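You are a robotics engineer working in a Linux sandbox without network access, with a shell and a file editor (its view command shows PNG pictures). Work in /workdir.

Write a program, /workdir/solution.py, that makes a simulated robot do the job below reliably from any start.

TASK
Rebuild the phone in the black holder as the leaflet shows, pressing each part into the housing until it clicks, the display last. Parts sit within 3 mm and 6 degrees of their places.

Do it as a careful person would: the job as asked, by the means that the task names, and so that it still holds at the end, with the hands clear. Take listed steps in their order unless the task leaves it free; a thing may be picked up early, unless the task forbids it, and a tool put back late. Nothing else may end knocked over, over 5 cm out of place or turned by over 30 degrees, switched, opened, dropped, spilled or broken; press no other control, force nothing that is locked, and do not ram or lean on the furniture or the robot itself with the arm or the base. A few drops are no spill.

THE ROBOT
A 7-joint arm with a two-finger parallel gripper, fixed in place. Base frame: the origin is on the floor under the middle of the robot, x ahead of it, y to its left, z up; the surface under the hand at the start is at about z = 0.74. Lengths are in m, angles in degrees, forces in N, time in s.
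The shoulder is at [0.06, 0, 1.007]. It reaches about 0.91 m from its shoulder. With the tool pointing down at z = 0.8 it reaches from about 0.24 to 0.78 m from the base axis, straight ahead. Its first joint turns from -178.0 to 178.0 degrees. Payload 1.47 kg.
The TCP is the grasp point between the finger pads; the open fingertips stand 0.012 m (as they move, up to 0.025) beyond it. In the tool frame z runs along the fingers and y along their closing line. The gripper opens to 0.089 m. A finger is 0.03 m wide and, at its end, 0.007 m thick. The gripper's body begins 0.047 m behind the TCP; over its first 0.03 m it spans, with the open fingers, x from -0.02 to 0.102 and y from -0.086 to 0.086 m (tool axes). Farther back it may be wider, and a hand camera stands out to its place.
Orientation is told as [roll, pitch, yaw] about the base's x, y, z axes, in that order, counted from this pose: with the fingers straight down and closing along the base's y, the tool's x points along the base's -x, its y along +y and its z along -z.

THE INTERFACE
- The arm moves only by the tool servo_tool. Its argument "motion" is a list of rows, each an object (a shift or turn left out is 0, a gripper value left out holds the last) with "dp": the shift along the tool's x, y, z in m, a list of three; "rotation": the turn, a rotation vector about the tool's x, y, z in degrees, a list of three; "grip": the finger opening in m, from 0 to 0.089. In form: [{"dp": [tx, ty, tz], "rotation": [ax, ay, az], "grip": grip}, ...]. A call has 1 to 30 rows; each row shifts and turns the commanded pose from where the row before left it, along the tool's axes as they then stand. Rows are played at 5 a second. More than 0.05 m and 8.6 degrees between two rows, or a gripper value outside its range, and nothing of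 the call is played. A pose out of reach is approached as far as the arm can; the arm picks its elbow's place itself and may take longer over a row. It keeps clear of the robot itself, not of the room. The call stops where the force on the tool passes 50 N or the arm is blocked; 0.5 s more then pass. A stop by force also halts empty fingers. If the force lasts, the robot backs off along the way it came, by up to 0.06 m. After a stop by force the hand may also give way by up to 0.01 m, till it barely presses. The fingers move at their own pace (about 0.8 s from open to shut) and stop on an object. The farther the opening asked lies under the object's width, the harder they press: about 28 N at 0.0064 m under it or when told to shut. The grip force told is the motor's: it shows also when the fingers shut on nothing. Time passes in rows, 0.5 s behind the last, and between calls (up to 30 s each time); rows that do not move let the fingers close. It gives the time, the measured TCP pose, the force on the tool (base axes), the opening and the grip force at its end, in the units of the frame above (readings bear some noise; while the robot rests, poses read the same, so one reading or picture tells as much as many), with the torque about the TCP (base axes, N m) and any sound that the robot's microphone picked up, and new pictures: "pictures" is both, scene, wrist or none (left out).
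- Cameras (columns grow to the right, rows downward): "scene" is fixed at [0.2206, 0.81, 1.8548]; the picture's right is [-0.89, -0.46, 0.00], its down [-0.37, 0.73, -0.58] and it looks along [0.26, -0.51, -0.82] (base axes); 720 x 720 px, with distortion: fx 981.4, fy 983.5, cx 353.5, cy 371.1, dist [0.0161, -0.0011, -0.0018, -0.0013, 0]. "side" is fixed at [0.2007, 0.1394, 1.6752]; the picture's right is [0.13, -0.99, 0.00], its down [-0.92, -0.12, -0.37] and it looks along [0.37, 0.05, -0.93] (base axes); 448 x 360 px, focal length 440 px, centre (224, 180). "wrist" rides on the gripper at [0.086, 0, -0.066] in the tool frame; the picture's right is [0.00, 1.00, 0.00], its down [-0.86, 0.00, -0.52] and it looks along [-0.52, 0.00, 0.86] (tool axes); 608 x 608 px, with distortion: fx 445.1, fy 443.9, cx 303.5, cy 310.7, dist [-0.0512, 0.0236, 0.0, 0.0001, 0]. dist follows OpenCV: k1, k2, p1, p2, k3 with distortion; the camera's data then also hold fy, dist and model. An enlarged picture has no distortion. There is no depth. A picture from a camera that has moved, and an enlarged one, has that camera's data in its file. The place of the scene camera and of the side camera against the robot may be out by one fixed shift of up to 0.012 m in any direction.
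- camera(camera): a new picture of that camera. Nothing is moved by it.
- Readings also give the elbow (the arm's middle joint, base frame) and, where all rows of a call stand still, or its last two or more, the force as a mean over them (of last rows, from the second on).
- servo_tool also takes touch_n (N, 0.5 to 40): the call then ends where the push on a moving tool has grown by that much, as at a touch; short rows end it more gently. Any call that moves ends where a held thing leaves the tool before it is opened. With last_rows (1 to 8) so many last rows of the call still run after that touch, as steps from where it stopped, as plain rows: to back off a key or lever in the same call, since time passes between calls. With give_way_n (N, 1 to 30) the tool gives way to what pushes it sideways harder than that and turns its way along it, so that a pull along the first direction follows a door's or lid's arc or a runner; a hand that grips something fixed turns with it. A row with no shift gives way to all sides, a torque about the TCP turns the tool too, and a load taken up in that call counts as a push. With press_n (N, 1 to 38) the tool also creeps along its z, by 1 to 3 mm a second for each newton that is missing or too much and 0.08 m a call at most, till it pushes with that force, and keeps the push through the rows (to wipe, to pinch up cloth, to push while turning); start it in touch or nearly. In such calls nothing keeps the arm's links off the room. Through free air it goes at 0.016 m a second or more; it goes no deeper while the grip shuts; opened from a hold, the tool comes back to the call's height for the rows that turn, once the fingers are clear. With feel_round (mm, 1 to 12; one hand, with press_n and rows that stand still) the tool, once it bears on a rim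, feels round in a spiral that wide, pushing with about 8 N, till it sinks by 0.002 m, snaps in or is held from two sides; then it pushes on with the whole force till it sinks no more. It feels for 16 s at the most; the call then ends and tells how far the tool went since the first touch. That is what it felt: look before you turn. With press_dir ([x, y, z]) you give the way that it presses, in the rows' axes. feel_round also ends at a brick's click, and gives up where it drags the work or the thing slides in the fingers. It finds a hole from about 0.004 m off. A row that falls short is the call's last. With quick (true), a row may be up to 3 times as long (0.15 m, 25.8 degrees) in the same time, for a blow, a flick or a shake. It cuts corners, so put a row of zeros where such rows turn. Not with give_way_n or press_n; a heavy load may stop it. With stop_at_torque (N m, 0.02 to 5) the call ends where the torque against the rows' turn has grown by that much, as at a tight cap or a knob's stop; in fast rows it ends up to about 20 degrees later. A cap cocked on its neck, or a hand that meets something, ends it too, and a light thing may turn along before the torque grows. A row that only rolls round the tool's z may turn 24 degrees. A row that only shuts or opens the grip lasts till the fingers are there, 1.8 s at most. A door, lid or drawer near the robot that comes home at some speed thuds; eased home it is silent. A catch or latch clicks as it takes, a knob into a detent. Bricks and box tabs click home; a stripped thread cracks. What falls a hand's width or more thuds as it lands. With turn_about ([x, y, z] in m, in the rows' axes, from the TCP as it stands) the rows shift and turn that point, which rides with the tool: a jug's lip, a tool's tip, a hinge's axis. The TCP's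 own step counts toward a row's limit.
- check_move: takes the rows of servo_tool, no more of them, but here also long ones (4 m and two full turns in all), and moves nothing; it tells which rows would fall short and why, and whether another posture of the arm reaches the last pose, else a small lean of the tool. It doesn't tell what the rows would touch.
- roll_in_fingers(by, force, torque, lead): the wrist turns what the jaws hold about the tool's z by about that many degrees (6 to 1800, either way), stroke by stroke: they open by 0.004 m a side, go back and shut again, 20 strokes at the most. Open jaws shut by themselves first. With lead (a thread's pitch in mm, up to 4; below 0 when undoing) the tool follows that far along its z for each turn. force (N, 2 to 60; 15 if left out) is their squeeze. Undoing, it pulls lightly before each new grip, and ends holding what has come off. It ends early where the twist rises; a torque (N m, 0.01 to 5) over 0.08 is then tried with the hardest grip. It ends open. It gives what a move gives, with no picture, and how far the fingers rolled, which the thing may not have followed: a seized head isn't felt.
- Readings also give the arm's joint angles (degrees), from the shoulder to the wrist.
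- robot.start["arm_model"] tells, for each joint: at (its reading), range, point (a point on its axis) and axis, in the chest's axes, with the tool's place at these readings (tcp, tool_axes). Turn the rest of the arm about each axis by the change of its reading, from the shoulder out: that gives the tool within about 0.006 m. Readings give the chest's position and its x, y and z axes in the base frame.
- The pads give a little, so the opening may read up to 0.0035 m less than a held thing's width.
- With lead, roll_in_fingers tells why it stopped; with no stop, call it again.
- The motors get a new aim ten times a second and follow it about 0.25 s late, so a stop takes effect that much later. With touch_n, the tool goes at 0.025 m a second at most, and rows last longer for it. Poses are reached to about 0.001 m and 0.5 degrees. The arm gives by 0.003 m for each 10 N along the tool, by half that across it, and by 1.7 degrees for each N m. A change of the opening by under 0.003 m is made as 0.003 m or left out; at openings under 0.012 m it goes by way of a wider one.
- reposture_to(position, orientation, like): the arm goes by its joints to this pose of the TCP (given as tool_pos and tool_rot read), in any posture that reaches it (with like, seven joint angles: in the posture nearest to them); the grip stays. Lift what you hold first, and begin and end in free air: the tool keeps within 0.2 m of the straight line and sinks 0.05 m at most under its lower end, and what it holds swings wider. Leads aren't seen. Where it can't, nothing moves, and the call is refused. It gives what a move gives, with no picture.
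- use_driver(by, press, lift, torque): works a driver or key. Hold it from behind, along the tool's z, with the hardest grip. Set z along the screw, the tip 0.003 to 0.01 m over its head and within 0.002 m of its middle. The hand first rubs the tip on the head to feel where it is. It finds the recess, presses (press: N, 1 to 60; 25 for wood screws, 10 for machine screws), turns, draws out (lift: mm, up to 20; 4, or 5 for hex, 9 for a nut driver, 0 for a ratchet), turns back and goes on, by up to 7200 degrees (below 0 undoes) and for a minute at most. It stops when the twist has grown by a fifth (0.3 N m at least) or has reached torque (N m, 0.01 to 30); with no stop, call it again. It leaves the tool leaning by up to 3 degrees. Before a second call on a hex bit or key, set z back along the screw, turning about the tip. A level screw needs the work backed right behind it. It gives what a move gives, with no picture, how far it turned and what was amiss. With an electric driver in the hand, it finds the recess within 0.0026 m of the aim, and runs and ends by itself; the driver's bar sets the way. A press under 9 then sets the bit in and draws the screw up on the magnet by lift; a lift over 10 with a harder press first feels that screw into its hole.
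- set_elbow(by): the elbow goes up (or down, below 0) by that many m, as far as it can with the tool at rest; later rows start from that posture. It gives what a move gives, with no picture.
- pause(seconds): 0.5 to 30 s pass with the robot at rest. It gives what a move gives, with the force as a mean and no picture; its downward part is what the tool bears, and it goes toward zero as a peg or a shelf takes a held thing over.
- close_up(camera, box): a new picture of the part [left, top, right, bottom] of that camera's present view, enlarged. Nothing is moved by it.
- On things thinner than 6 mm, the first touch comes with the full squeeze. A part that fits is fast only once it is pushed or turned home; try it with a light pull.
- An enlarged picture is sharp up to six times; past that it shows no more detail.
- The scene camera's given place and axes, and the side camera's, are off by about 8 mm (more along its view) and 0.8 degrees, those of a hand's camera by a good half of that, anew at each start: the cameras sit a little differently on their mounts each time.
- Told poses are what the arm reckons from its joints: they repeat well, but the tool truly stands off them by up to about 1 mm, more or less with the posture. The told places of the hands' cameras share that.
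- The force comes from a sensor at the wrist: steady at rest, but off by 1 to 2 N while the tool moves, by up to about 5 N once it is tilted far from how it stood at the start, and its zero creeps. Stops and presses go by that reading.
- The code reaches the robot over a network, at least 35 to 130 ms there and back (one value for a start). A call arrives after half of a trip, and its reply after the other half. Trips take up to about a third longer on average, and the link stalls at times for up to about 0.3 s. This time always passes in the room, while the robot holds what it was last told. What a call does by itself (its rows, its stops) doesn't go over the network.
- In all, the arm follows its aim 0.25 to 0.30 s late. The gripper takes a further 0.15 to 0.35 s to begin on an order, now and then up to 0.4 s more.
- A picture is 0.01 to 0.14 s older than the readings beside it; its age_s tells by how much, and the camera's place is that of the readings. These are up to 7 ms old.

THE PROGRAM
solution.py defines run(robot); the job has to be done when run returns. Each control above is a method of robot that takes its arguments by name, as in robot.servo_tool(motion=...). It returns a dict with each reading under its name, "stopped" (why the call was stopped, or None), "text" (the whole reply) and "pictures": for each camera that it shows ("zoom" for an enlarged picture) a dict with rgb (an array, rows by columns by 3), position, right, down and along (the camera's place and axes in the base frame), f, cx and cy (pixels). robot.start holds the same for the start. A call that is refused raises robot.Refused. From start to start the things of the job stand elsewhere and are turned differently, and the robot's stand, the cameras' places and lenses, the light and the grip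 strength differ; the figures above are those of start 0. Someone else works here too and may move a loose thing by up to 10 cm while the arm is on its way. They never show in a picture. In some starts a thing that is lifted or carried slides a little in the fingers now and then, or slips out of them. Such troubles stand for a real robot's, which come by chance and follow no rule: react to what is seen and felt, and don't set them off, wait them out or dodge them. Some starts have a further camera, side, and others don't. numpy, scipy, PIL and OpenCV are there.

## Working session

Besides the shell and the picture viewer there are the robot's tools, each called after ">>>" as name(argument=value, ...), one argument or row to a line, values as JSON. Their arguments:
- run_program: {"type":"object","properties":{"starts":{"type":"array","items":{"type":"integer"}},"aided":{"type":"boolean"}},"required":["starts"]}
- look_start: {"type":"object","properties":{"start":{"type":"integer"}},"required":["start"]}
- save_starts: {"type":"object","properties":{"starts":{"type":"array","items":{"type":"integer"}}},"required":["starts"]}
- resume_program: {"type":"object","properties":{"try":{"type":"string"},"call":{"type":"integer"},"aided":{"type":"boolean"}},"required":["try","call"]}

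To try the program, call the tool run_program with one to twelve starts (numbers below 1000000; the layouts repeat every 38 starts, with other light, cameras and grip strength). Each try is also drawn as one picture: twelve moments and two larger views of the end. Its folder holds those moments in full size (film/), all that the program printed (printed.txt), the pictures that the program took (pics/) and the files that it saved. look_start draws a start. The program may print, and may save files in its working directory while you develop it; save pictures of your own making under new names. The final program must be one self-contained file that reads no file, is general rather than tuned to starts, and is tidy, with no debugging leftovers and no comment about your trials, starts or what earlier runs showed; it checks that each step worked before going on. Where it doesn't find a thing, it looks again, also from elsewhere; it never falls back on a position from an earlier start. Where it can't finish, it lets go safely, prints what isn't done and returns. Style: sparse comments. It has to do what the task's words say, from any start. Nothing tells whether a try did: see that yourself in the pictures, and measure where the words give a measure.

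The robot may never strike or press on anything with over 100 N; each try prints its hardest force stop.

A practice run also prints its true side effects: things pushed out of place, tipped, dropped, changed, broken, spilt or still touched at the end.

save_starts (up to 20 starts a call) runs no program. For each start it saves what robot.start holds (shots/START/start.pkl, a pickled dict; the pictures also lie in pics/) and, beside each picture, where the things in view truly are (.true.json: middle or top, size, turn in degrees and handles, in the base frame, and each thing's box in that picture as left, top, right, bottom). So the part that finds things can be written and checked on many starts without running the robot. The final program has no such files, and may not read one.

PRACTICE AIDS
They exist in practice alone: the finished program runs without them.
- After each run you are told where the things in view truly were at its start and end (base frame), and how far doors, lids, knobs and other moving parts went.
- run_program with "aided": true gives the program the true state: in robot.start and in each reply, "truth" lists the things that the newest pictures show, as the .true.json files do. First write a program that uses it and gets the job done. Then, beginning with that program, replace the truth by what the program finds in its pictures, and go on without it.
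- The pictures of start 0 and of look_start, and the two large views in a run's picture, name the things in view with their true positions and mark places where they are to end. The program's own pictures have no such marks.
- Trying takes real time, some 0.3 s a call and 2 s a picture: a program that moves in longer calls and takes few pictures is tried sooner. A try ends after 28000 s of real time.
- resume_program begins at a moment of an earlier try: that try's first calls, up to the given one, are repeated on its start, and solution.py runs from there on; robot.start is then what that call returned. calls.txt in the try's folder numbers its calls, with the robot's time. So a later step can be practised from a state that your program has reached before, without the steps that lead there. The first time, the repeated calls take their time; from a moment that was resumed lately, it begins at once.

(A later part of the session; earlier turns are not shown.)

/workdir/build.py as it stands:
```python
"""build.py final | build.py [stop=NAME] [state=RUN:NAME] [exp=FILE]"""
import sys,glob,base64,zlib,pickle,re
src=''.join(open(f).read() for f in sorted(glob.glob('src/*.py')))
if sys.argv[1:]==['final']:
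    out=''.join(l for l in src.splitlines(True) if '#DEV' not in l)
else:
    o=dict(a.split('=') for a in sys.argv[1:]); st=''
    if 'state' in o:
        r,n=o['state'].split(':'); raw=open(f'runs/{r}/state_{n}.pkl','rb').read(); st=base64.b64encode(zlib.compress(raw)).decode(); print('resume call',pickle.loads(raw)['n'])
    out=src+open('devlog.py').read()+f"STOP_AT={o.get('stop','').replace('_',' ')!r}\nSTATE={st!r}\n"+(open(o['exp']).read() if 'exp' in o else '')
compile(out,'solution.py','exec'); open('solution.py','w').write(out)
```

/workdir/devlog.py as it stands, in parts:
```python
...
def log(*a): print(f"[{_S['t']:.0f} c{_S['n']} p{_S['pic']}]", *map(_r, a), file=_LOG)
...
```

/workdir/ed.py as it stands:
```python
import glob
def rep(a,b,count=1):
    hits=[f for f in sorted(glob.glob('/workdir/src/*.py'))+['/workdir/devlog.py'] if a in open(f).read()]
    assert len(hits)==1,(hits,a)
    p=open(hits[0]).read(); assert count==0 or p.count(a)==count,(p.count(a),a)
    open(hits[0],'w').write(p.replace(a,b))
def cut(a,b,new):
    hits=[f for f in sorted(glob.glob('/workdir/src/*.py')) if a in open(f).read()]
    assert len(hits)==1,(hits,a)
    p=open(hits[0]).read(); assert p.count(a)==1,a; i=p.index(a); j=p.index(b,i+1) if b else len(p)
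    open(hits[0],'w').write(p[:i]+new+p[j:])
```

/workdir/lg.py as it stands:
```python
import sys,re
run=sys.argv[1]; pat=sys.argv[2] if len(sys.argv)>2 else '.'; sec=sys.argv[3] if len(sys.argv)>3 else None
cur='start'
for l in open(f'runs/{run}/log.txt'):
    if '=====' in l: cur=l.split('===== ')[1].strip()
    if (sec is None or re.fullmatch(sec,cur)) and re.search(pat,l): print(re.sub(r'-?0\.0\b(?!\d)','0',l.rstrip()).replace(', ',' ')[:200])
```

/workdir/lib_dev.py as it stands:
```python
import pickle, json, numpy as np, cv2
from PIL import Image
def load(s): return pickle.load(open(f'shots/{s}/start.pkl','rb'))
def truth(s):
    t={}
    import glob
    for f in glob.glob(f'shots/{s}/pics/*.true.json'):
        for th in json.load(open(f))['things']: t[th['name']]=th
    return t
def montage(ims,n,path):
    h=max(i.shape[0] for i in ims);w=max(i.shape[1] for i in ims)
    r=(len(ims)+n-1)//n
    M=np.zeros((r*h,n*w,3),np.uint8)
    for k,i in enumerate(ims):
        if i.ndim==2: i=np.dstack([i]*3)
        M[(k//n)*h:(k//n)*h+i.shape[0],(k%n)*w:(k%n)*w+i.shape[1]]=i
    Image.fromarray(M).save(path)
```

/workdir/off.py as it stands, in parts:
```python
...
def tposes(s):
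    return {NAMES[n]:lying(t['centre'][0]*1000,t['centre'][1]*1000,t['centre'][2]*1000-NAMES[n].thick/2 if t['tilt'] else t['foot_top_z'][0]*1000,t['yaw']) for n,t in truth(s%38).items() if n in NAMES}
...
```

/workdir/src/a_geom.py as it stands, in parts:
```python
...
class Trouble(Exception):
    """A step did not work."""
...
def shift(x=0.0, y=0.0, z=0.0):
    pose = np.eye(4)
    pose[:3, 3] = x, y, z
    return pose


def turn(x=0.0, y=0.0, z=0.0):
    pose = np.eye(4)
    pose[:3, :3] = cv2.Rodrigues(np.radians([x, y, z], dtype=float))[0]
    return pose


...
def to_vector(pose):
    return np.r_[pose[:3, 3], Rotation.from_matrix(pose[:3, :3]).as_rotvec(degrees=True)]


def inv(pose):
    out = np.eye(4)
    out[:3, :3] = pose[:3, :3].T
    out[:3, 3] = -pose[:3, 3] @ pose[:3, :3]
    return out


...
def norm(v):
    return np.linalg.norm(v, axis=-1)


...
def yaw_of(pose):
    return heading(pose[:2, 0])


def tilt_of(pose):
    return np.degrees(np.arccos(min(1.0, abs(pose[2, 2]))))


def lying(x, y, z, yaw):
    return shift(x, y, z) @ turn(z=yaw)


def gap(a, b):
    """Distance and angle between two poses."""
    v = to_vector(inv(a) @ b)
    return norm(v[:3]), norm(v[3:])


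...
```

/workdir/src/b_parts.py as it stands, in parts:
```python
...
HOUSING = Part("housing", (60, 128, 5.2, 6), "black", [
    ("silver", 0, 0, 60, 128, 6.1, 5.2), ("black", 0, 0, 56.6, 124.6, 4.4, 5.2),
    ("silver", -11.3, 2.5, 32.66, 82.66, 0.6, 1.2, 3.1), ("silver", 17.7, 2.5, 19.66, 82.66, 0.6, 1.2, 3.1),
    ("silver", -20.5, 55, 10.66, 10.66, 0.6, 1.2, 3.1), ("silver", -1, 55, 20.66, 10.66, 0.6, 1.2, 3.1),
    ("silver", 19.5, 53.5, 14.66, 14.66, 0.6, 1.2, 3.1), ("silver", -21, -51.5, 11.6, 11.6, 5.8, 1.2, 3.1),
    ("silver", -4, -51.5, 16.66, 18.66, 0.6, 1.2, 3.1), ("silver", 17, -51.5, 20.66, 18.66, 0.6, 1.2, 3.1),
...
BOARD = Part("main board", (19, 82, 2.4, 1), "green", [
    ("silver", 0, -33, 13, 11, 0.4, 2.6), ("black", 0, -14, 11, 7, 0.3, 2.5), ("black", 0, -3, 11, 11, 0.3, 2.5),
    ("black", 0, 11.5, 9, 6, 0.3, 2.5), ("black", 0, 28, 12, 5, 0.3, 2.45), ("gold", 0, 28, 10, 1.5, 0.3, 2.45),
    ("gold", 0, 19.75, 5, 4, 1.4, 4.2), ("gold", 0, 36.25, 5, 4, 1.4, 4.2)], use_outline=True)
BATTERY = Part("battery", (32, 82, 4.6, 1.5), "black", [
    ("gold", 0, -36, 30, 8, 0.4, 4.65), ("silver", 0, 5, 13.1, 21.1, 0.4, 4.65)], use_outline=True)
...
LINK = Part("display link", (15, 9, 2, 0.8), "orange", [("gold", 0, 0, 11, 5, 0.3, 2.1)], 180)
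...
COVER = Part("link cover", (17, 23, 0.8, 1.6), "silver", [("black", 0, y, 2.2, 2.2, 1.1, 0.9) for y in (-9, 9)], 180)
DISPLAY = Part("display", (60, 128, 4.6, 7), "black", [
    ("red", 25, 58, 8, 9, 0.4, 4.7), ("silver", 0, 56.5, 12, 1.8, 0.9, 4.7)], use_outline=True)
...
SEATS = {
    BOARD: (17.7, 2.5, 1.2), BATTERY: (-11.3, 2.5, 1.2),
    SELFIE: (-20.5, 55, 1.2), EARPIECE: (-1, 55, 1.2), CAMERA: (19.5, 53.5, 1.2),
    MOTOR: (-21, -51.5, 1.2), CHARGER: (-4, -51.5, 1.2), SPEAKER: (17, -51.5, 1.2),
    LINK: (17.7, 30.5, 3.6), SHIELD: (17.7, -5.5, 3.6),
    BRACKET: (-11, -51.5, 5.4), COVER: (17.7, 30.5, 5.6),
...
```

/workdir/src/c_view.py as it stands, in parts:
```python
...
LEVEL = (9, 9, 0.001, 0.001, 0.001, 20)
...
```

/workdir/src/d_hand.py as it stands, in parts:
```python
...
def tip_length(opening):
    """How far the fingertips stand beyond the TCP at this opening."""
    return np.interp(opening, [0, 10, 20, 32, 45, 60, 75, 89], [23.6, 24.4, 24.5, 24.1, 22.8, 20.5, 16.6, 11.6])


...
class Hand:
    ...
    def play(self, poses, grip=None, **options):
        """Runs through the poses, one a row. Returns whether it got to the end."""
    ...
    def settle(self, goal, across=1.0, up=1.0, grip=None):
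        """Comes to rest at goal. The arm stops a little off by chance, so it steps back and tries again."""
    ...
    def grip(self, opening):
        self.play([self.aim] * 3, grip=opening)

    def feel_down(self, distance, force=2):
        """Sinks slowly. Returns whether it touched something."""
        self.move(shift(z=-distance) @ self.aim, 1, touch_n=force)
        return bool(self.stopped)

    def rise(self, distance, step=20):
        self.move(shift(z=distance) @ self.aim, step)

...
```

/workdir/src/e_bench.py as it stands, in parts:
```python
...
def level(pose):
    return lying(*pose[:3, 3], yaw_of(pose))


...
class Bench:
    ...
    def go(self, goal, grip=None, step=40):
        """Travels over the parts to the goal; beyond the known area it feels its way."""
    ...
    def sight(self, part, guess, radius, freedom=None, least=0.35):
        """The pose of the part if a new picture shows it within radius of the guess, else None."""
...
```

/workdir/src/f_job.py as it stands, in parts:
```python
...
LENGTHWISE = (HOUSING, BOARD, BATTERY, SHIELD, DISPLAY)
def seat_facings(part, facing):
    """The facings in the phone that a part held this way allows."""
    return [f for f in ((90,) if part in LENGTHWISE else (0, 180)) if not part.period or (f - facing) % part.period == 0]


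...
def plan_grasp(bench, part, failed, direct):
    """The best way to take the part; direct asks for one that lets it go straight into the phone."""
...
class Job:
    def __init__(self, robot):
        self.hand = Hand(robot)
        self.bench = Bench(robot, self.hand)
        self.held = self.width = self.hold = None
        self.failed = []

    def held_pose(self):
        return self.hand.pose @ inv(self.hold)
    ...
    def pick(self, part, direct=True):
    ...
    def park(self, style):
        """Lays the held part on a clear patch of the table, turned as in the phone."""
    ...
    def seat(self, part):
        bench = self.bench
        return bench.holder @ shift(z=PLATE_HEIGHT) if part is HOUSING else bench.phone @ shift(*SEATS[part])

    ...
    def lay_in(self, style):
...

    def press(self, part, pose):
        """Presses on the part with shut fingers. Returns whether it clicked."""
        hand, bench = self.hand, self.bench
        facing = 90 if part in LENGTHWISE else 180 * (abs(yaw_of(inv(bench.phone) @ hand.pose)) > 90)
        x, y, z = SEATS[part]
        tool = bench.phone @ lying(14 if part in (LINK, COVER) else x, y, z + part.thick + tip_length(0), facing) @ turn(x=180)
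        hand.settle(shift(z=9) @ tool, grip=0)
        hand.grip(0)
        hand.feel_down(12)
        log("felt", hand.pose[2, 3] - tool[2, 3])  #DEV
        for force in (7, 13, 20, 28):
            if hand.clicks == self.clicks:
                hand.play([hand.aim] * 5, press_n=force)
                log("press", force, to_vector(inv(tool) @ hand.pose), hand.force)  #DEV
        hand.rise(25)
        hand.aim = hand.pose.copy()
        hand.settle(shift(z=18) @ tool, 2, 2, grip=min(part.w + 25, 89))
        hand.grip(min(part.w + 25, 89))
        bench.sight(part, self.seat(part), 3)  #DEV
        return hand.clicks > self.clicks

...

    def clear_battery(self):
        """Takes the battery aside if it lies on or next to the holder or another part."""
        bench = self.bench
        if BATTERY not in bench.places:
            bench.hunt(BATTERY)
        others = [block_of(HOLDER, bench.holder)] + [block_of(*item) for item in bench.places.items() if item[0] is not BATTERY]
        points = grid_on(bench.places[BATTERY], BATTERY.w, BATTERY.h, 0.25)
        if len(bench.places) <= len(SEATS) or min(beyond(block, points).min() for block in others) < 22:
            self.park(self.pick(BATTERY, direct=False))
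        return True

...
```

```bash
cd /workdir && ls runs | tail -12; python lg.py 018_start3 . 'housing|main board|selfie camera|display link|link cover|display' | cut -c1-170; cat runs/021_start3/printed.txt; cat off.py mv.py
```

```text
016_start3
016_start4
016_start7
016_start8
017_start17
017_start2
018_start16
018_start19
018_start3
019_start3
020_start3
021_start3
[104 c70 p30] ===== housing
[104 c70 p30] plan housing [0.11 [90 0 0 1 10]]
[108 c74 p31] sight housing [[0.93 [-0.79 -0.32 -0.21 0.14 0.64 0.07]]]
[111 c77 p32] sight housing [[0.88 [0.19 0.29 -0.27 0 -0.06 0]]]
[116 c80 p32] depth 3.4 [0.16 -0.03 0.28]
[120 c84 p33] sight housing [[0.8 [-1.26 -0.02 1.37 0.13 0.16 0.43]]]
[125 c88 p34] phone [0.08 0.13 0.31 0 0 0.01] 0.96 0.79
[125 c89 p35] sight housing [[0.66 [0.46 0.04 -0.82 -0.01 -0.01 0.02]]]
[125 c89 p35] over [0.92 -0.78 9.61 -0.01 -0.16 -0.09]
[126 c91 p36] sight housing [[0.66 [-0.09 -0.01 0.03 -0.01 -0.08 -0.01]]]
[126 c91 p36] over [-0.17 -0.19 8.64 -0.02 -0.23 -0.1]
[130 c92 p36] put [-0.17 0.11 0.24 -0.02 -0.23 -0.1]
[132 c95 p37] sight housing [[0.56 [-0.24 -0.13 -0.06 -0.03 0 -0.13]] [0.08 [-4.33 3.63 0.46 0.05 -0.04 -124.92]]]
[132 c95 p37] ===== main board
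[132 c95 p37] plan main board [37.05 [90 -27.0 42 1 10]]
[141 c100 p38] sight main board [[0.96 [-0.42 0.09 0.64 -1.0 -0.19 0.05]]]
[146 c102 p38] touch -1.01
[150 c106 p39] sight main board [[0.86 [-0.17 0.01 1.08 0 0 0]]]
[154 c109 p39] depth 4.21 [-0.74 0.39 -0.95]
[158 c113 p40] sight main board [[0.7 [0.04 -0.05 -0.13 -0.22 0.62 -0.11]]]
[166 c118 p41] phone [0.04 -0.1 -0.24 0 0 -0.07] 0.99 0.51
[166 c119 p42] sight main board [[0.75 [-0.06 -0.12 -0.03 -0.24 -1.09 -0.01]]]
[166 c119 p42] over [-0.23 0.63 12.0 -0.06 -0.91 0.15]
[170 c123 p43] sight main board [[0.78 [0.18 0.1 0.08 -0.11 -0.02 -0.03]]]
[170 c123 p43] over [-0.15 0.18 10.63 -0.27 0.32 0.17]
[172 c124 p43] put [0.12 -0.02 7.03 -0.27 0.25 0.11]
[175 c127 p44] sight main board [[0.89 [0.28 -0.04 -0.07 -0.49 0.29 -0.04]]]
[181 c130 p44] felt 1.77
[183 c131 p44] press 7 [1.16 -0.49 -1.37 0.1 0.2 0.01] [-0.54 1.77 6.2]
[185 c132 p44] press 13 [1.16 -0.59 -1.07 0.1 0.2 0.01] [-1.5 5.22 11.91]
[186 c133 p44] press 20 [0.96 -0.69 0.03 0.1 0.1 0.01] [-3.05 8.91 18.35]
[190 c137 p45] sight main board [[0.67 [-0.34 -0.74 -1.25 -1.36 -0.2 0.12]]]
[236 c175 p53] ===== selfie camera
[236 c175 p53] plan selfie camera [0.14 [180 0 0 1 10]]
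[244 c180 p54] sight selfie camera [[0.97 [0.23 0.67 -0.49 0 0 0.09]]]
[248 c182 p54] touch -1.09
[251 c186 p55] sight selfie camera [[0.72 [-0.47 -0.31 0 0 0 -0.04]]]
[257 c190 p55] depth 2.66 [0.22 -0.16 0.28]
[260 c193 p56] sight selfie camera [[0.44 [0.19 -0.17 0 0 0 -0.06]] [0.44 [0.19 -0.39 0 -0.1 0 -0.03]]]
[267 c197 p57] phone [0.33 -0.14 -0.16 0 0 -0.03] 0.9 0.38
[267 c198 p58] sight selfie camera [[0.43 [0.32 -0.2 0 0 0 0]] [0.14 [-1.8 -0.03 0 0 0 8.04]] [0.33 [0.48 -0.14 0 0 0 -4.63]]]
[267 c198 p58] over [-0.47 0.18 7.9 0 0 0.18]
[282 c209 p59] sight selfie camera [[0.43 [0.57 0.18 0 0 0 0.15]] [0.44 [0.57 0.15 0 -0.1 0 0.15]] [0.16 [0.9 1.31 0 -0.1 -0.01 -10.62]]]
[282 c209 p59] over [-0.68 -0.37 6.3 0.1 0 0.08]
[284 c212 p60] sight selfie camera [[0.43 [0.29 -0.08 0 0 0 0.15]] [0.28 [0.53 -0.28 0 0.19 -0.21 4.77]] [0.16 [0.62 1.03 0.01 0.22 -0.18 -10.63]]]
[284 c212 p60] over [-0.27 0.09 6.3 -0.2 0.2 0.08]
[286 c213 p60] put [-0.26 0.14 3.2 -0.3 0.2 0.08]
[289 c216 p61] sight selfie camera [[0.54 [-2.9 -0.17 1.9 0 0 -0.53]] [0.55 [-3.03 -0.17 2.08 0 0 -0.45]] [0.55 [-2.88 -0.17 1.87 0 0 -0.39]]]
[295 c219 p61] felt 1.44
[296 c220 p61] press 7 [0.2 0.48 -1.04 -0.3 0.1 -0.1] [-0.96 2.5 5.77]
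[298 c221 p61] press 13 [0.2 0.38 -0.64 -0.3 0.1 -0.1] [-2.67 6.26 11.7]
[300 c222 p61] press 20 [0.19 0.98 0.16 -0.6 0.2 -0.1] [-3.74 8.17 17.81]
[303 c226 p62] sight selfie camera [[0.65 [-3.24 0.11 4.07 0 0 -0.74]]]
[563 c433 p104] ===== display link
[563 c433 p104] plan display link [0.03 [180 0 0 1 10]]
[568 c437 p105] sight display link [[1.0 [-0.98 0.08 2.64 0 0 0.06]]]
[572 c439 p105] touch -0.34
[576 c443 p106] sight display link [[0.93 [0.06 0.05 0 0 0 0.02]]]
[582 c447 p106] depth 2.86 [0.14 -0.14 0.44]
[585 c450 p107] sight display link [[0.49 [1.02 -0.14 0 0 0 0.01]] [0.49 [1.03 -0.13 0 0.1 0 -0.04]]]
[591 c454 p108] phone [0.15 0.06 -0.29 0 0 0.23] 0.93 0.62
[591 c455 p109] sight display link [[0.43 [-0.29 -0.01 0 0 0 -0.02]]]
[591 c455 p109] over [0.01 -0.09 8.6 0 -0.2 -0.26]
[592 c457 p110] sight display link [[0.45 [-0.34 0 0 0 0 -0.02]]]
[592 c457 p110] over [-0.43 -0.07 6.4 0 -0.2 0.24]
[594 c458 p110] put [-0.53 0.12 3.3 0 -0.2 0.14]
[597 c461 p111] sight display link [[0.95 [-2.12 -0.39 0.34 0 0 0.36]]]
[602 c464 p111] felt 1.15
[606 c468 p112] sight display link [[1.0 [0.27 -0.51 0.22 0 0 0.37]]]
[698 c541 p128] ===== link cover
[698 c541 p128] plan link cover [0.04 [180 0 0 1 10]]
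[703 c545 p129] sight link cover [[1.0 [-0.74 0.13 1.01 0 0 0.07]]]
[708 c547 p129] touch 0.08
[711 c551 p130] sight link cover [[0.99 [-0.04 0.27 0 0 0 0.01]]]
[720 c557 p130] depth 2.67 [0.2 -0.04 0.31]
[723 c560 p131] sight link cover [[0.68 [0.96 0.12 0 0 0 0.59]]]
[729 c564 p132] phone [0.11 0.18 -0.27 0 0 0.02] 0.95 0.57
[729 c565 p133] sight link cover [[0.8 [-0.27 -0.24 0 0 0 0.76]]]
[729 c565 p133] over [0.11 0.29 8.55 0 0 -0.15]
[731 c567 p134] sight link cover [[0.76 [0.22 0.18 0 0 0 0.6]]]
[731 c567 p134] over [0.43 0.03 6.65 -0.1 0 -0.15]
[733 c568 p134] put [0.23 0.17 2.65 0 0 -0.15]
[736 c571 p135] sight link cover [[0.88 [-0.31 -0.25 0.16 0 0 0.45]]]
[741 c574 p135] felt 1.18
[745 c578 p136] sight link cover [[0.91 [-0.07 0.1 0.63 0 0 0.41]]]
[745 c578 p136] ===== display
[745 c578 p136] plan display [0.06 [90 0 0 1 10]]
[752 c582 p137] sight display [[0.8 [-0.07 0.04 0.87 1.32 0.52 -0.04]]]
[754 c585 p138] sight display [[0.81 [0.11 -0.11 -0.25 -0.21 -0.09 -0.01]]]
[759 c588 p138] depth 3.53 [0.21 0.06 0.28]
[764 c592 p139] sight display [[0.76 [-0.13 0.05 0.33 -0.07 0.53 -0.05]]]
[769 c596 p140] sight display [[0.63 [-0.06 -0.28 -0.77 -0.22 -0.28 0.37]]]
[769 c596 p140] over [0.01 -0.09 7.37 -0.09 -0.05 0.35]
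[772 c599 p141] sight display [[0.6 [0.22 -0.07 0.15 0.01 0.02 -0.01]] [0.44 [-1.36 -0.11 0 -0.09 1.21 -1.8]]]
[772 c599 p141] over [0.49 -0.12 6.02 0.02 0.07 -0.16]
[776 c603 p142] sight display [[0.64 [-0.2 -0.06 0.08 0.01 -0.01 -0.07]]]
[776 c603 p142] over [-0.38 -0.24 6.0 0.14 0.26 -0.13]
[780 c607 p143] sight display [[0.61 [0.07 0.41 -0.02 0.07 0.02 0.09]]]
[780 c607 p143] over [0.34 0.43 5.98 0.1 -0.12 -0.04]
[781 c609 p144] sight display [[0.63 [0.14 -0.18 -0.02 -0.01 -0.14 0.01]]]
[781 c609 p144] over [-0.12 -0.24 5.96 0.09 -0.26 -0.03]
[784 c610 p144] put [0.08 -0.04 0.96 0.09 -0.26 -0.03]
[786 c613 p145] sight display [[0.51 [-0.3 -0.33 -0.55 -0.22 -0.33 -0.08]] [0.12 [4.1 -3.1 2.7 0.86 2.13 -30.48]]]
[792 c616 p145] felt 1.18
[794 c617 p145] press 7 [0.56 0.1 -0.78 0.1 0 -0.05] [-1.04 3.01 6.66]
[795 c618 p145] press 13 [0.56 -0.1 -0.58 0.1 0 -0.05] [-2.19 6.13 12.15]
[797 c619 p145] press 20 [0.56 -0.1 -0.38 0.2 0.1 -0.05] [-2.85 9.25 18.62]
[798 c620 p145] press 28 [0.66 -0.2 -0.18 0.3 0.1 -0.15] [-4.26 13.64 27.02]
[802 c624 p146] sight display [[0.5 [-0.61 -0.56 0.74 -0.27 -0.72 -0.06]] [0.07 [-1.27 -2.15 -0.13 -0.71 -1.39 142.01]]]
[-0.04 -0.02  1.82] [-0.1  -0.66 -0.88] [-0.41  2.23  5.38] 0
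[0.02 0.32 4.82] [ 0.   -0.56 -0.68] [-0.51  2.43  9.39] 0
[0.09 0.68 7.82] [-0.2  -0.76 -0.48] [-1.33  4.75 14.05] 0
[ 0.29  1.39 10.82] [-0.1  -0.76 -0.38] [-0.95  5.58 17.15] 0
[ 0.43  2.23 13.82] [-0.2  -0.76 -0.28] [-2.09  6.63 21.38] 0
[ 0.75  3.23 16.82] [-0.1  -0.66 -0.18] [-2.26  6.71 25.2 ] 0
[ 1.08  4.23 19.82] [-0.1  -0.56 -0.08] [-2.17  8.33 29.52] 0
[ 1.41  5.48 22.82] [ 0.2  -0.16  0.62] [-2.41  8.78 33.32] 1
import glob as _g
for _f in sorted(_g.glob('/workdir/src/*.py')): exec(compile(open(_f).read(),_f,'exec'))
from lib_dev import *
np.set_printoptions(precision=2,suppress=True,linewidth=200)
def L(run,n): return pickle.load(open(_g.glob(f'/workdir/runs/{run}*/{n}.pkl')[0],'rb'))
def draw(view,part,pose,im=None,k=1):
    im=cv2.resize((255*(view.rgb/255)**.75).astype(np.uint8),None,fx=k,fy=k) if im is None else im
    e=find_edges(view,part,pose,0.35); r=misfit(e,pose)
    for u,rr in zip(view.project(apply(pose,e.points)),r):
        cv2.circle(im,tuple(((u+.5)*k-.5).round().astype(int)),1,(0,255,0) if abs(rr)<0.15 else (255,0,0),-1)
    return im
NAMES={'phone housing':HOUSING,'main board':BOARD,'flat battery':BATTERY,'main camera':CAMERA,'earpiece':EARPIECE,'selfie camera':SELFIE,'loudspeaker':SPEAKER,'charging module':CHARGER,'vibration motor':MOTOR,'shield can':SHIELD,'display link':LINK,'link cover':COVER,'motor bracket':BRACKET,'display panel':DISPLAY}
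def P16(s,n): return pickle.load(open(f'/workdir/runs/016_start{s}/{n}.pkl','rb'))
S16=[2,3,4,7,8,11,14,17,18,20,25,28]
def tposes(s):
    return {NAMES[n]:lying(t['centre'][0]*1000,t['centre'][1]*1000,t['centre'][2]*1000-NAMES[n].thick/2 if t['tilt'] else t['foot_top_z'][0]*1000,t['yaw']) for n,t in truth(s%38).items() if n in NAMES}
def log(*a): print(*a)
def VV(run,n):
    d=pickle.load(open(_g.glob(f'/workdir/runs/{run}/v{n}.pkl')[0],'rb')); v=View.__new__(View); v.__dict__.update(d); v.blurred={}
    v.rgb=np.float32(cv2.imdecode(d['jpg'],1)); v.clear=cv2.imdecode(d['mask'],0); return v
def ST(run,n): return pickle.load(open(f'/workdir/runs/{run}/state_{n}.pkl','rb'))
import sys
from off import *
ims=[];run=None
for a in sys.argv[1:]:
    if '_' in a: run=a; continue
    v=VV(run,a); im=(255*(v.rgb/255)**.7).astype(np.uint8)
    cv2.drawContours(im,cv2.findContours(1-v.clear,cv2.RETR_LIST,cv2.CHAIN_APPROX_SIMPLE)[0],-1,(255,0,255),1)
    cv2.putText(im,run[4:]+' '+a,(5,25),0,.9,(255,0,0),2); ims.append(im)
k=608 if len(ims)<=2 else 400 if len(ims)<=8 else 300
montage([cv2.resize(i,(k,k),interpolation=cv2.INTER_AREA) for i in ims],min(len(ims),4 if len(ims)<=8 else 6),'m.png')
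```

```bash
cd /workdir && cat > e1.py <<'EOF'
from ed import *
rep('''    return [f for f in ((90,) if part in LENGTHWISE else (0, 180)) if not part.period or (f - facing) % part.period == 0]''',
'''    facings = (90, 0, 180) if part in (BOARD, BATTERY) else (90,) if part in LENGTHWISE else (0, 180)
    return [f for f in facings if not part.period or (f - facing) % part.period == 0]''')
cut('''    def press(self, part, pose):''','''    def clear_battery(self):''','''    def press(self, part):
        """Presses on the part's place with shut fingers. Returns whether the part has clicked."""
        hand, bench = self.hand, self.bench
        facing = 90 if part in LENGTHWISE else 180 * (abs(yaw_of(inv(bench.phone) @ hand.pose)) > 90)
        x, y, z = SEATS[part]
        tool = bench.phone @ lying(14 if part in (LINK, COVER) else x, y, z + part.thick + tip_length(0), facing) @ turn(x=180)
        if gap(hand.aim, tool)[1] > 10:
            bench.go(shift(z=20) @ tool, grip=0)
        hand.settle(shift(z=9) @ tool, grip=0)
        hand.grip(0)
        if hand.feel_down(12):
            log("felt", hand.pose[2, 3] - tool[2, 3])  #DEV
            hand.push(42 if part is DISPLAY else 27, lambda: hand.clicks > self.clicks)
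        hand.settle(shift(z=18) @ tool, 2, 2)
        hand.grip(min(part.w + 25, 89))
        return hand.clicks > self.clicks

    def install(self, part):
        bench = self.bench
        self.clicks = self.hand.clicks
        style = self.pick(part)
        if not seat_facings(part, style.facing) or style.roll < 1:
            self.park(style)
            return False
        self.lay_in(style)
        pose = bench.sight(part, self.seat(part) @ shift(z=0 if part is HOUSING else 1.3), 5, None if part.big else LEVEL)
        if part is HOUSING:
            if pose is None:
                raise Trouble("the housing is not in the holder")
            off = to_vector(inv(self.seat(part)) @ pose)
            if norm(off[:2]) > 3 or abs(off[2]) > 1.5 or tilt_of(pose) > 1.2:
                bench.places[part] = pose
                return False
            bench.phone = level(pose)
        elif self.press(part):
            bench.sight(part, self.seat(part), 3, None if part.big else LEVEL)
            bench.fitted.append(part)
        else:
            bench.sight(part, self.seat(part), 3, None if part.big else LEVEL)
            print("NO CLICK", part)
            log("NO CLICK")  #DEV
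            bench.fitted.append(part)
        del bench.places[part]
        return True

''')
rep('''    def rise(self, distance, step=20):''','''    def push(self, limit, done):
        """Pushes down ever harder until done() or the limit, easing the sideways force, and lets up again."""
        start = self.aim
        for _ in range(15):
            if done() or norm(self.force) > limit or not self.play([shift(*0.15 * self.force[:2], -3) @ self.aim] * 3):
                break
        log("push", to_vector(inv(start) @ self.pose), self.force, done())  #DEV
        self.play([start, shift(z=4) @ start])

    def rise(self, distance, step=20):''')
rep('''        self.failed = []

    def held_pose''','''        self.failed, self.clicks = [], 0

    def held_pose''')
EOF
python e1.py && cat lib_dev.py && ls *.py
```

```text
import pickle, json, numpy as np, cv2
from PIL import Image
def load(s): return pickle.load(open(f'shots/{s}/start.pkl','rb'))
def truth(s):
    t={}
    import glob
    for f in glob.glob(f'shots/{s}/pics/*.true.json'):
        for th in json.load(open(f))['things']: t[th['name']]=th
    return t
def montage(ims,n,path):
    h=max(i.shape[0] for i in ims);w=max(i.shape[1] for i in ims)
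    r=(len(ims)+n-1)//n
    M=np.zeros((r*h,n*w,3),np.uint8)
    for k,i in enumerate(ims):
        if i.ndim==2: i=np.dstack([i]*3)
        M[(k//n)*h:(k//n)*h+i.shape[0],(k%n)*w:(k%n)*w+i.shape[1]]=i
    Image.fromarray(M).save(path)
an.py
an4.py
ba.py
base0.py
build.py
cal0.py
cal1.py
dev.py
devlog.py
e1.py
ed.py
exp.py
fit0.py
fit1.py
fit2.py
fit3.py
lg.py
lib_dev.py
mm.py
mv.py
off.py
rect0.py
solution.py
t1.py
t2.py
t3.py
t4.py
t5.py
t6.py
t7.py
t8.py
truthtab.py
v1.py
v2.py
v3.py
v4.py
v5.py
v6.py
x1.py
```

```bash
cd /workdir && python - <<'EOF'
from lib_dev import *
t=truth(16)
for k,v in t.items(): print(k,{a:b for a,b in v.items() if a not in('name','box')})
EOF
```

```text
phone housing {'centre': [0.6, 0.393, 0.755], 'size': [0.06, 0.128, 0.005], 'yaw': -111.0, 'tilt': 0, 'foot_top_z': [0.752, 0.757]}
main board {'centre': [0.665, 0.533, 0.754], 'size': [0.019, 0.082, 0.005], 'yaw': -111.0, 'tilt': 0, 'foot_top_z': [0.752, 0.757]}
flat battery {'centre': [0.418, 0.299, 0.742], 'size': [0.032, 0.082, 0.005], 'yaw': -82.0, 'tilt': 0, 'foot_top_z': [0.74, 0.745]}
main camera {'centre': [0.692, -0.004, 0.754], 'size': [0.014, 0.014, 0.005], 'yaw': -85.0, 'tilt': 0, 'foot_top_z': [0.752, 0.757]}
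earpiece {'centre': [0.622, -0.003, 0.754], 'size': [0.02, 0.01, 0.005], 'yaw': -95.0, 'tilt': 0, 'foot_top_z': [0.752, 0.757]}
selfie camera {'centre': [0.691, -0.059, 0.754], 'size': [0.01, 0.01, 0.005], 'yaw': -96.0, 'tilt': 0, 'foot_top_z': [0.752, 0.757]}
loudspeaker {'centre': [0.538, 0.078, 0.754], 'size': [0.02, 0.018, 0.005], 'yaw': -86.0, 'tilt': 0, 'foot_top_z': [0.752, 0.757]}
charging module {'centre': [0.537, 0.008, 0.754], 'size': [0.016, 0.018, 0.004], 'yaw': -97.0, 'tilt': 0, 'foot_top_z': [0.752, 0.756]}
vibration motor {'centre': [0.621, -0.058, 0.754], 'size': [0.011, 0.011, 0.004], 'yaw': -91.0, 'tilt': 0, 'foot_top_z': [0.752, 0.756]}
shield can {'centre': [0.481, 0.432, 0.753], 'size': [0.016, 0.026, 0.003], 'yaw': -109.0, 'tilt': 0, 'foot_top_z': [0.752, 0.755]}
display link {'centre': [0.502, 0.483, 0.753], 'size': [0.015, 0.009, 0.002], 'yaw': -118.0, 'tilt': 0, 'foot_top_z': [0.752, 0.754]}
link cover {'centre': [0.524, 0.534, 0.752], 'size': [0.017, 0.023, 0.001], 'yaw': -110.0, 'tilt': 0, 'foot_top_z': [0.752, 0.753]}
motor bracket {'centre': [0.547, 0.589, 0.752], 'size': [0.032, 0.012, 0.001], 'yaw': -117.0, 'tilt': 0, 'foot_top_z': [0.752, 0.753]}
display panel {'centre': [0.663, 0.078, 0.752], 'size': [0.06, 0.128, 0.005], 'yaw': -93.0, 'tilt': 0, 'foot_top_z': [0.75, 0.754]}
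small parts board {'centre': [0.617, 0.017, 0.746], 'size': [0.22, 0.25, 0.012], 'yaw': -91.0, 'tilt': 0, 'foot_top_z': [0.74, 0.752]}
```

```bash
cd /workdir && cat > p1.py <<'EOF'
from off import *
import off
off.log=lambda *a: off.__dict__.__setitem__('last',a)
class B:
    table=740
    def overhang(s,*a): return 0
    def ground(s,p,w=None): return np.full(len(p),744.)
for s in range(38):
    b=B(); b.places=tposes(s); out=[]
    for p in b.places:
        if p is BATTERY: continue
        plan_grasp(b,p,[],True); c,st=off.last[2]
        if c>5: out.append(f'{p.name} {c:.0f} f{st.facing} o{st.offset:.0f} p{st.pitch}')
    print(s,len(b.places),out)
EOF
python p1.py
```

```text
0 14 ['main board 7 f90 o0 p24']
1 14 []
2 14 ['main board 9 f90 o0 p30']
3 14 ['main board 13 f180 o-0 p30']
4 14 []
5 14 []
6 14 []
7 14 []
8 14 ['main board 10 f90 o-9 p30']
9 14 ['main board 10 f90 o-9 p30']
10 14 []
11 14 []
12 14 []
13 14 ['main board 7 f90 o0 p24']
14 14 []
15 14 []
16 14 ['main board 15 f180 o-0 p36', 'motor bracket 5 f180 o0 p18']
17 14 []
18 14 ['main board 7 f90 o0 p24']
19 14 []
20 14 ['main board 7 f90 o0 p24']
21 14 ['main board 7 f90 o-9 p18']
22 14 []
23 14 []
24 14 ['main board 5 f90 o0 p18']
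25 14 []
26 14 []
27 14 []
28 14 []
29 14 []
30 14 ['main board 10 f90 o-9 p30']
31 14 []
32 14 []
33 14 ['main board 26 f180 o-0 p42', 'motor bracket 5 f180 o0 p18']
34 14 []
35 14 []
36 14 ['main board 5 f90 o0 p18']
37 14 []
```

```bash
cd /workdir && python build.py
```

```text
(no output)
```

>>> run_program(
  starts=[16,33,4,7,8,11,14,18],
)

```text
start 16: the program ran to its end; ended at 848 s after 650 calls; force stops 0; side effects: none; picture: runs/022_start16/film.png
truly, at the start (base frame, m): phone housing middle [0.6, 0.393, 0.755], turned -111.0 degrees; main board middle [0.665, 0.533, 0.754], turned -111.0 degrees; flat battery middle [0.418, 0.299, 0.742], turned -82.0 degrees; main camera middle [0.692, -0.004, 0.754], turned -85.0 degrees; earpiece middle [0.622, -0.003, 0.754], turned -95.0 degrees; selfie camera middle [0.691, -0.059, 0.754], turned -96.0 degrees; loudspeaker middle [0.538, 0.078, 0.754], turned -86.0 degrees; charging module middle [0.537, 0.008, 0.754], turned -97.0 degrees; vibration motor middle [0.621, -0.058, 0.754], turned -91.0 degrees; shield can middle [0.481, 0.432, 0.753], turned -109.0 degrees; display link middle [0.502, 0.483, 0.753], turned -118.0 degrees; link cover middle [0.524, 0.534, 0.752], turned -110.0 degrees; motor bracket middle [0.547, 0.589, 0.752], turned -117.0 degrees; display panel middle [0.663, 0.078, 0.752], turned -93.0 degrees; small parts board middle [0.617, 0.017, 0.746], turned -91.0 degrees
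truly, at the end (base frame, m): phone housing middle [0.61, 0.24, 0.757], turned -90.0 degrees; main board middle [0.612, 0.222, 0.758], turned -90.0 degrees; flat battery middle [0.612, 0.251, 0.758], turned -90.0 degrees; main camera middle [0.663, 0.221, 0.758], turned -90.0 degrees; earpiece middle [0.665, 0.241, 0.758], turned -90.0 degrees; loudspeaker middle [0.558, 0.223, 0.758], turned -90.0 degrees; charging module middle [0.558, 0.244, 0.758], turned -90.0 degrees; shield can middle [0.604, 0.222, 0.76], turned -90.0 degrees; link cover middle [0.64, 0.222, 0.761], turned -90.0 degrees; motor bracket middle [0.558, 0.251, 0.76], turned -90.0 degrees; display panel middle [0.61, 0.24, 0.762], turned -90.0 degrees; small parts board middle [0.617, 0.017, 0.746], turned -91.0 degrees; large parts board middle [0.588, 0.479, 0.746], turned -113.0 degrees; phone leaflet middle [0.885, 0.204, 0.873], turned -90.0 degrees
The phone is rebuilt.

start 33: the program ran to its end; ended at 874 s after 675 calls; force stops 0; side effects: none; picture: runs/022_start33/film.png
truly, at the start (base frame, m): phone housing middle [0.63, 0.393, 0.755], turned -101.0 degrees; main board middle [0.671, 0.542, 0.754], turned -101.0 degrees; flat battery middle [0.513, 0.524, 0.753], turned 14.0 degrees; main camera middle [0.657, 0.029, 0.754], turned -98.0 degrees; earpiece middle [0.59, 0.046, 0.754], turned -108.0 degrees; selfie camera middle [0.644, -0.025, 0.754], turned -109.0 degrees; loudspeaker middle [0.527, 0.144, 0.754], turned -99.0 degrees; charging module middle [0.51, 0.076, 0.754], turned -110.0 degrees; vibration motor middle [0.576, -0.007, 0.754], turned -104.0 degrees; shield can middle [0.506, 0.412, 0.753], turned -99.0 degrees; display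 link middle [0.519, 0.465, 0.753], turned -108.0 degrees; link cover middle [0.531, 0.519, 0.755], turned -100.0 degrees; motor bracket middle [0.546, 0.577, 0.752], turned -107.0 degrees; display panel middle [0.648, 0.116, 0.752], turned -106.0 degrees; green wide plug middle [0.482, -0.313, 0.744], turned -90.0 degrees; small parts board middle [0.59, 0.067, 0.746], turned -104.0 degrees
truly, at the end (base frame, m): phone housing middle [0.66, 0.24, 0.757], turned -90.0 degrees; main board middle [0.662, 0.222, 0.758], turned -90.0 degrees; flat battery middle [0.662, 0.251, 0.758], turned -90.0 degrees; main camera middle [0.713, 0.221, 0.758], turned -90.0 degrees; earpiece middle [0.715, 0.241, 0.758], turned -89.0 degrees; loudspeaker middle [0.608, 0.223, 0.758], turned -88.0 degrees; charging module middle [0.608, 0.244, 0.758], turned -90.0 degrees; shield can middle [0.654, 0.223, 0.76], turned -90.0 degrees; link cover middle [0.69, 0.222, 0.761], turned -90.0 degrees; motor bracket middle [0.608, 0.251, 0.76], turned -91.0 degrees; display panel middle [0.66, 0.24, 0.762], turned -90.0 degrees; small parts board middle [0.59, 0.067, 0.746], turned -104.0 degrees; large parts board middle [0.604, 0.476, 0.746], turned -103.0 degrees; phone leaflet middle [0.922, 0.336, 0.873], turned -86.0 degrees
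The phone is rebuilt.

start 4: the program ran to its end; ended at 187 s after 140 calls; force stops 0; side effects: none; picture: runs/022_start4/film.png
truly, at the start (base frame, m): phone housing middle [0.647, 0.33, 0.755], turned -72.0 degrees; main board middle [0.609, 0.481, 0.754], turned -72.0 degrees; flat battery middle [0.731, 0.545, 0.742], turned -159.0 degrees; main camera middle [0.549, -0.039, 0.754], turned -116.0 degrees; earpiece middle [0.49, -0.002, 0.754], turned -126.0 degrees; selfie camera middle [0.52, -0.086, 0.754], turned -127.0 degrees; loudspeaker middle [0.46, 0.111, 0.754], turned -117.0 degrees; charging module middle [0.423, 0.052, 0.754], turned -128.0 degrees; vibration motor middle [0.46, -0.048, 0.754], turned -122.0 degrees; shield can middle [0.53, 0.286, 0.753], turned -70.0 degrees; display link middle [0.515, 0.339, 0.753], turned -79.0 degrees; link cover middle [0.499, 0.391, 0.752], turned -71.0 degrees; motor bracket middle [0.483, 0.449, 0.752], turned -78.0 degrees; display panel middle [0.567, 0.046, 0.752], turned -124.0 degrees; large parts board middle [0.583, 0.39, 0.746], turned -74.0 degrees; small parts board middle [0.496, 0.018, 0.746], turned -122.0 degrees
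truly, at the end (base frame, m): phone housing middle [0.61, 0.19, 0.757], turned -90.0 degrees; main board middle [0.612, 0.173, 0.758], turned -90.0 degrees; flat battery middle [0.731, 0.545, 0.742], turned -159.0 degrees; main camera middle [0.549, -0.039, 0.754], turned -116.0 degrees; earpiece middle [0.49, -0.002, 0.754], turned -126.0 degrees; selfie camera middle [0.52, -0.086, 0.754], turned -127.0 degrees; loudspeaker middle [0.46, 0.111, 0.754], turned -117.0 degrees; charging module middle [0.423, 0.052, 0.754], turned -128.0 degrees; vibration motor middle [0.46, -0.048, 0.754], turned -122.0 degrees; shield can middle [0.53, 0.286, 0.753], turned -70.0 degrees; display link middle [0.515, 0.339, 0.753], turned -79.0 degrees; link cover middle [0.499, 0.391, 0.752], turned -71.0 degrees; motor bracket middle [0.483, 0.449, 0.752], turned -78.0 degrees; display panel middle [0.567, 0.046, 0.752], turned -124.0 degrees; pouch cell middle [0.59, 0.652, 0.756], turned -86.0 degrees; pad cover middle [0.7, 0.742, 0.753], turned -88.0 degrees
Trying again: the hand did not get where it was going.
Trying again: the hand did not get where it was going.
Trying again: the hand did not get where it was going.
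Trying again: the hand did not get where it was going.
Trying again: the hand did not get where it was going.
Trying again: the hand did not get where it was going.
Stopped: a step kept failing.

start 7: the program ran to its end; ended at 819 s after 623 calls; force stops 0; side effects: none; picture: runs/022_start7/film.png
truly, at the start (base frame, m): phone housing middle [0.394, -0.516, 0.755], turned -177.0 degrees; main board middle [0.549, -0.518, 0.754], turned -177.0 degrees; flat battery middle [0.157, -0.604, 0.757], turned 58.0 degrees; main camera middle [0.026, -0.647, 0.754], turned -177.0 degrees; earpiece middle [0.029, -0.577, 0.754], turned 173.0 degrees; selfie camera middle [-0.029, -0.645, 0.754], turned 172.0 degrees; loudspeaker middle [0.113, -0.496, 0.754], turned -178.0 degrees; charging module middle [0.043, -0.493, 0.754], turned 171.0 degrees; vibration motor middle [-0.026, -0.575, 0.754], turned 177.0 degrees; shield can middle [0.382, -0.391, 0.753], turned -175.0 degrees; display link middle [0.436, -0.39, 0.753], turned 176.0 degrees; link cover middle [0.491, -0.389, 0.752], turned -176.0 degrees; motor bracket middle [0.551, -0.388, 0.752], turned 177.0 degrees; display panel middle [0.109, -0.621, 0.752], turned 175.0 degrees; large parts board middle [0.468, -0.47, 0.746], turned -179.0 degrees; small parts board middle [0.049, -0.573, 0.746], turned 177.0 degrees
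truly, at the end (base frame, m): phone housing middle [0.24, -0.56, 0.757], turned 180.0 degrees; main board middle [0.222, -0.563, 0.758], turned 180.0 degrees; flat battery middle [0.251, -0.563, 0.758], turned 180.0 degrees; loudspeaker middle [0.223, -0.509, 0.758], turned 180.0 degrees; shield can middle [0.222, -0.555, 0.76], turned 179.0 degrees; link cover middle [0.222, -0.591, 0.761], turned 180.0 degrees; motor bracket middle [0.251, -0.509, 0.76], turned 180.0 degrees; display panel middle [0.24, -0.56, 0.762], turned 180.0 degrees; small parts board middle [0.049, -0.573, 0.746], turned 177.0 degrees; large parts board middle [0.468, -0.47, 0.746], turned -179.0 degrees; phone leaflet middle [0.296, -0.829, 0.873], turned 180.0 degrees
The phone is rebuilt.

start 8: the program ran to its end; ended at 978 s after 711 calls; force stops 0; side effects: none; picture: runs/022_start8/film.png
truly, at the start (base frame, m): phone housing middle [0.636, 0.363, 0.755], turned -93.0 degrees; main board middle [0.654, 0.517, 0.754], turned -93.0 degrees; flat battery middle [0.77, 0.13, 0.742], turned 139.0 degrees; main camera middle [0.653, 0.034, 0.754], turned -86.0 degrees; earpiece middle [0.583, 0.036, 0.754], turned -96.0 degrees; selfie camera middle [0.651, -0.021, 0.754], turned -97.0 degrees; loudspeaker middle [0.5, 0.118, 0.754], turned -87.0 degrees; charging module middle [0.498, 0.048, 0.754], turned -98.0 degrees; vibration motor middle [0.581, -0.019, 0.754], turned -92.0 degrees; shield can middle [0.51, 0.364, 0.753], turned -91.0 degrees; display link middle [0.515, 0.419, 0.753], turned -100.0 degrees; link cover middle [0.52, 0.473, 0.752], turned -92.0 degrees; motor bracket middle [0.525, 0.533, 0.752], turned -99.0 degrees; display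 panel middle [0.625, 0.117, 0.752], turned -94.0 degrees
truly, at the end (base frame, m): phone housing middle [0.66, 0.24, 0.757], turned -90.0 degrees; main board middle [0.663, 0.222, 0.758], turned -90.0 degrees; flat battery middle [0.663, 0.251, 0.758], turned -90.0 degrees; main camera middle [0.714, 0.221, 0.758], turned -89.0 degrees; earpiece middle [0.715, 0.241, 0.758], turned -90.0 degrees; loudspeaker middle [0.609, 0.223, 0.758], turned -91.0 degrees; charging module middle [0.609, 0.244, 0.758], turned -89.0 degrees; shield can middle [0.655, 0.222, 0.76], turned -90.0 degrees; link cover middle [0.691, 0.223, 0.761], turned -90.0 degrees; motor bracket middle [0.609, 0.251, 0.76], turned -89.0 degrees; display panel middle [0.66, 0.227, 0.762], turned -89.0 degrees; red cased phone middle [0.677, -0.375, 0.797], turned -90.0 degrees; yellow cased phone middle [0.676, -0.465, 0.797], turned -90.0 degrees; green cased phone middle [0.676, -0.555, 0.797], turned -90.0 degrees; black wide plug middle [0.482, -0.411, 0.744], turned -90.0 degrees; green narrow plug middle [0.482, -0.357, 0.744], turned -90.0 degrees
Trying again: the display slipped out.
Trying again: the hand did not get where it was going.
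Trying again: the hand did not get where it was going.
Trying again: the hand did not get where it was going.
Trying again: the hand did not get where it was going.
Trying again: the hand did not get where it was going.
Stopped: a step kept failing.

start 11: the program ran to its end; ended at 708 s after 540 calls; force stops 0; side effects: none; picture: runs/022_start11/film.png
truly, at the start (base frame, m): phone housing middle [0.384, -0.525, 0.755], turned -167.0 degrees; main board middle [0.537, -0.501, 0.754], turned -167.0 degrees; flat battery middle [0.607, -0.474, 0.745], turned 123.0 degrees; main camera middle [-0.012, -0.524, 0.754], turned 158.0 degrees; earpiece middle [0.021, -0.462, 0.754], turned 148.0 degrees; selfie camera middle [-0.061, -0.498, 0.754], turned 147.0 degrees; loudspeaker middle [0.131, -0.424, 0.754], turned 157.0 degrees; charging module middle [0.069, -0.392, 0.754], turned 146.0 degrees; vibration motor middle [-0.028, -0.436, 0.754], turned 152.0 degrees; shield can middle [0.351, -0.404, 0.753], turned -165.0 degrees; display link middle [0.405, -0.394, 0.753], turned -174.0 degrees; link cover middle [0.459, -0.384, 0.752], turned -166.0 degrees; motor bracket middle [0.518, -0.372, 0.752], turned -173.0 degrees; display panel middle [0.075, -0.536, 0.752], turned 150.0 degrees; small parts board middle [0.041, -0.467, 0.746], turned 152.0 degrees; red cased phone middle [-0.375, -0.576, 0.797], turned -180.0 degrees
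truly, at the end (base frame, m): phone housing middle [0.24, -0.56, 0.757], turned -180.0 degrees; main board middle [0.537, -0.501, 0.754], turned -167.0 degrees; flat battery middle [0.607, -0.474, 0.745], turned 123.0 degrees; main camera middle [-0.012, -0.524, 0.754], turned 158.0 degrees; earpiece middle [0.021, -0.462, 0.754], turned 148.0 degrees; selfie camera middle [-0.061, -0.498, 0.754], turned 147.0 degrees; loudspeaker middle [0.131, -0.424, 0.754], turned 157.0 degrees; charging module middle [0.069, -0.392, 0.754], turned 146.0 degrees; vibration motor middle [-0.028, -0.436, 0.754], turned 152.0 degrees; shield can middle [0.351, -0.404, 0.753], turned -165.0 degrees; display link middle [0.405, -0.394, 0.753], turned -174.0 degrees; link cover middle [0.459, -0.384, 0.752], turned -166.0 degrees; motor bracket middle [0.518, -0.372, 0.752], turned -173.0 degrees; display panel middle [0.075, -0.536, 0.752], turned 150.0 degrees; red cased phone middle [-0.375, -0.576, 0.797], turned -180.0 degrees
Trying again: the housing slipped out.
Trying again: the housing is nowhere to be seen.
Trying again: the housing is nowhere to be seen.
Trying again: the housing is nowhere to be seen.
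Trying again: the housing is nowhere to be seen.
Trying again: the housing is nowhere to be seen.
Stopped: a step kept failing.

start 14: the program ran to its end; ended at 849 s after 638 calls; force stops 0; side effects: none; picture: runs/022_start14/film.png
truly, at the start (base frame, m): phone housing middle [0.566, 0.354, 0.755], turned -81.0 degrees; main board middle [0.553, 0.509, 0.754], turned -81.0 degrees; flat battery middle [0.541, 0.52, 0.756], turned 132.0 degrees; main camera middle [0.605, -0.014, 0.754], turned -82.0 degrees; earpiece middle [0.535, -0.017, 0.754], turned -92.0 degrees; selfie camera middle [0.607, -0.069, 0.754], turned -93.0 degrees; loudspeaker middle [0.447, 0.059, 0.754], turned -83.0 degrees; charging module middle [0.449, -0.01, 0.754], turned -94.0 degrees; vibration motor middle [0.537, -0.072, 0.754], turned -88.0 degrees; shield can middle [0.443, 0.33, 0.753], turned -79.0 degrees; display link middle [0.437, 0.384, 0.753], turned -88.0 degrees; link cover middle [0.43, 0.439, 0.752], turned -80.0 degrees; motor bracket middle [0.423, 0.499, 0.752], turned -87.0 degrees; display panel middle [0.571, 0.067, 0.752], turned -90.0 degrees; large parts board middle [0.512, 0.424, 0.746], turned -83.0 degrees; phone clip middle [0.516, 0.638, 0.788], turned -90.0 degrees
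truly, at the end (base frame, m): phone housing middle [0.61, 0.19, 0.757], turned -90.0 degrees; main board middle [0.612, 0.173, 0.758], turned -90.0 degrees; flat battery middle [0.612, 0.202, 0.758], turned -90.0 degrees; main camera middle [0.663, 0.171, 0.758], turned -89.0 degrees; earpiece middle [0.665, 0.191, 0.758], turned -90.0 degrees; loudspeaker middle [0.558, 0.173, 0.758], turned -90.0 degrees; charging module middle [0.558, 0.194, 0.758], turned -91.0 degrees; shield can middle [0.604, 0.173, 0.76], turned -90.0 degrees; display link middle [0.64, 0.173, 0.759], turned -90.0 degrees; link cover middle [0.639, 0.175, 0.761], turned -90.0 degrees; motor bracket middle [0.558, 0.201, 0.76], turned -90.0 degrees; display panel middle [0.61, 0.19, 0.762], turned -90.0 degrees; small parts board middle [0.529, 0.003, 0.746], turned -88.0 degrees; large parts board middle [0.513, 0.424, 0.746], turned -83.0 degrees; phone leaflet middle [0.88, 0.303, 0.873], turned -91.0 degrees
NO CLICK link cover
The phone is rebuilt.

start 18: the program ran to its end; ended at 831 s after 639 calls; force stops 0; side effects: none; picture: runs/022_start18/film.png
truly, at the start (base frame, m): phone housing middle [0.695, 0.247, 0.755], turned -96.0 degrees; main board middle [0.721, 0.4, 0.754], turned -96.0 degrees; flat battery middle [0.714, 0.506, 0.742], turned -87.0 degrees; main camera middle [0.69, -0.052, 0.754], turned -53.0 degrees; earpiece middle [0.63, -0.088, 0.754], turned -63.0 degrees; selfie camera middle [0.718, -0.099, 0.754], turned -64.0 degrees; loudspeaker middle [0.516, -0.063, 0.754], turned -54.0 degrees; charging module middle [0.552, -0.123, 0.754], turned -65.0 degrees; vibration motor middle [0.658, -0.135, 0.754], turned -59.0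 degrees; shield can middle [0.569, 0.255, 0.753], turned -94.0 degrees; display link middle [0.577, 0.31, 0.753], turned -103.0 degrees; link cover middle [0.585, 0.364, 0.752], turned -95.0 degrees; motor bracket middle [0.593, 0.423, 0.752], turned -102.0 degrees; display panel middle [0.622, 0.003, 0.752], turned -61.0 degrees; small parts board middle [0.615, -0.073, 0.746], turned -59.0 degrees
truly, at the end (base frame, m): phone housing middle [0.66, 0.14, 0.757], turned -90.0 degrees; main board middle [0.662, 0.123, 0.758], turned -90.0 degrees; flat battery middle [0.662, 0.152, 0.758], turned -90.0 degrees; main camera middle [0.713, 0.121, 0.758], turned -90.0 degrees; loudspeaker middle [0.608, 0.123, 0.758], turned -90.0 degrees; charging module middle [0.608, 0.144, 0.758], turned -90.0 degrees; shield can middle [0.654, 0.123, 0.76], turned -90.0 degrees; link cover middle [0.69, 0.123, 0.761], turned -90.0 degrees; motor bracket middle [0.608, 0.151, 0.76], turned -90.0 degrees; display panel middle [0.66, 0.14, 0.762], turned -90.0 degrees; large parts board middle [0.661, 0.328, 0.746], turned -98.0 degrees; small parts board middle [0.615, -0.073, 0.746], turned -59.0 degrees; phone leaflet middle [0.926, 0.122, 0.873], turned -92.0 degrees
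The phone is rebuilt.
```

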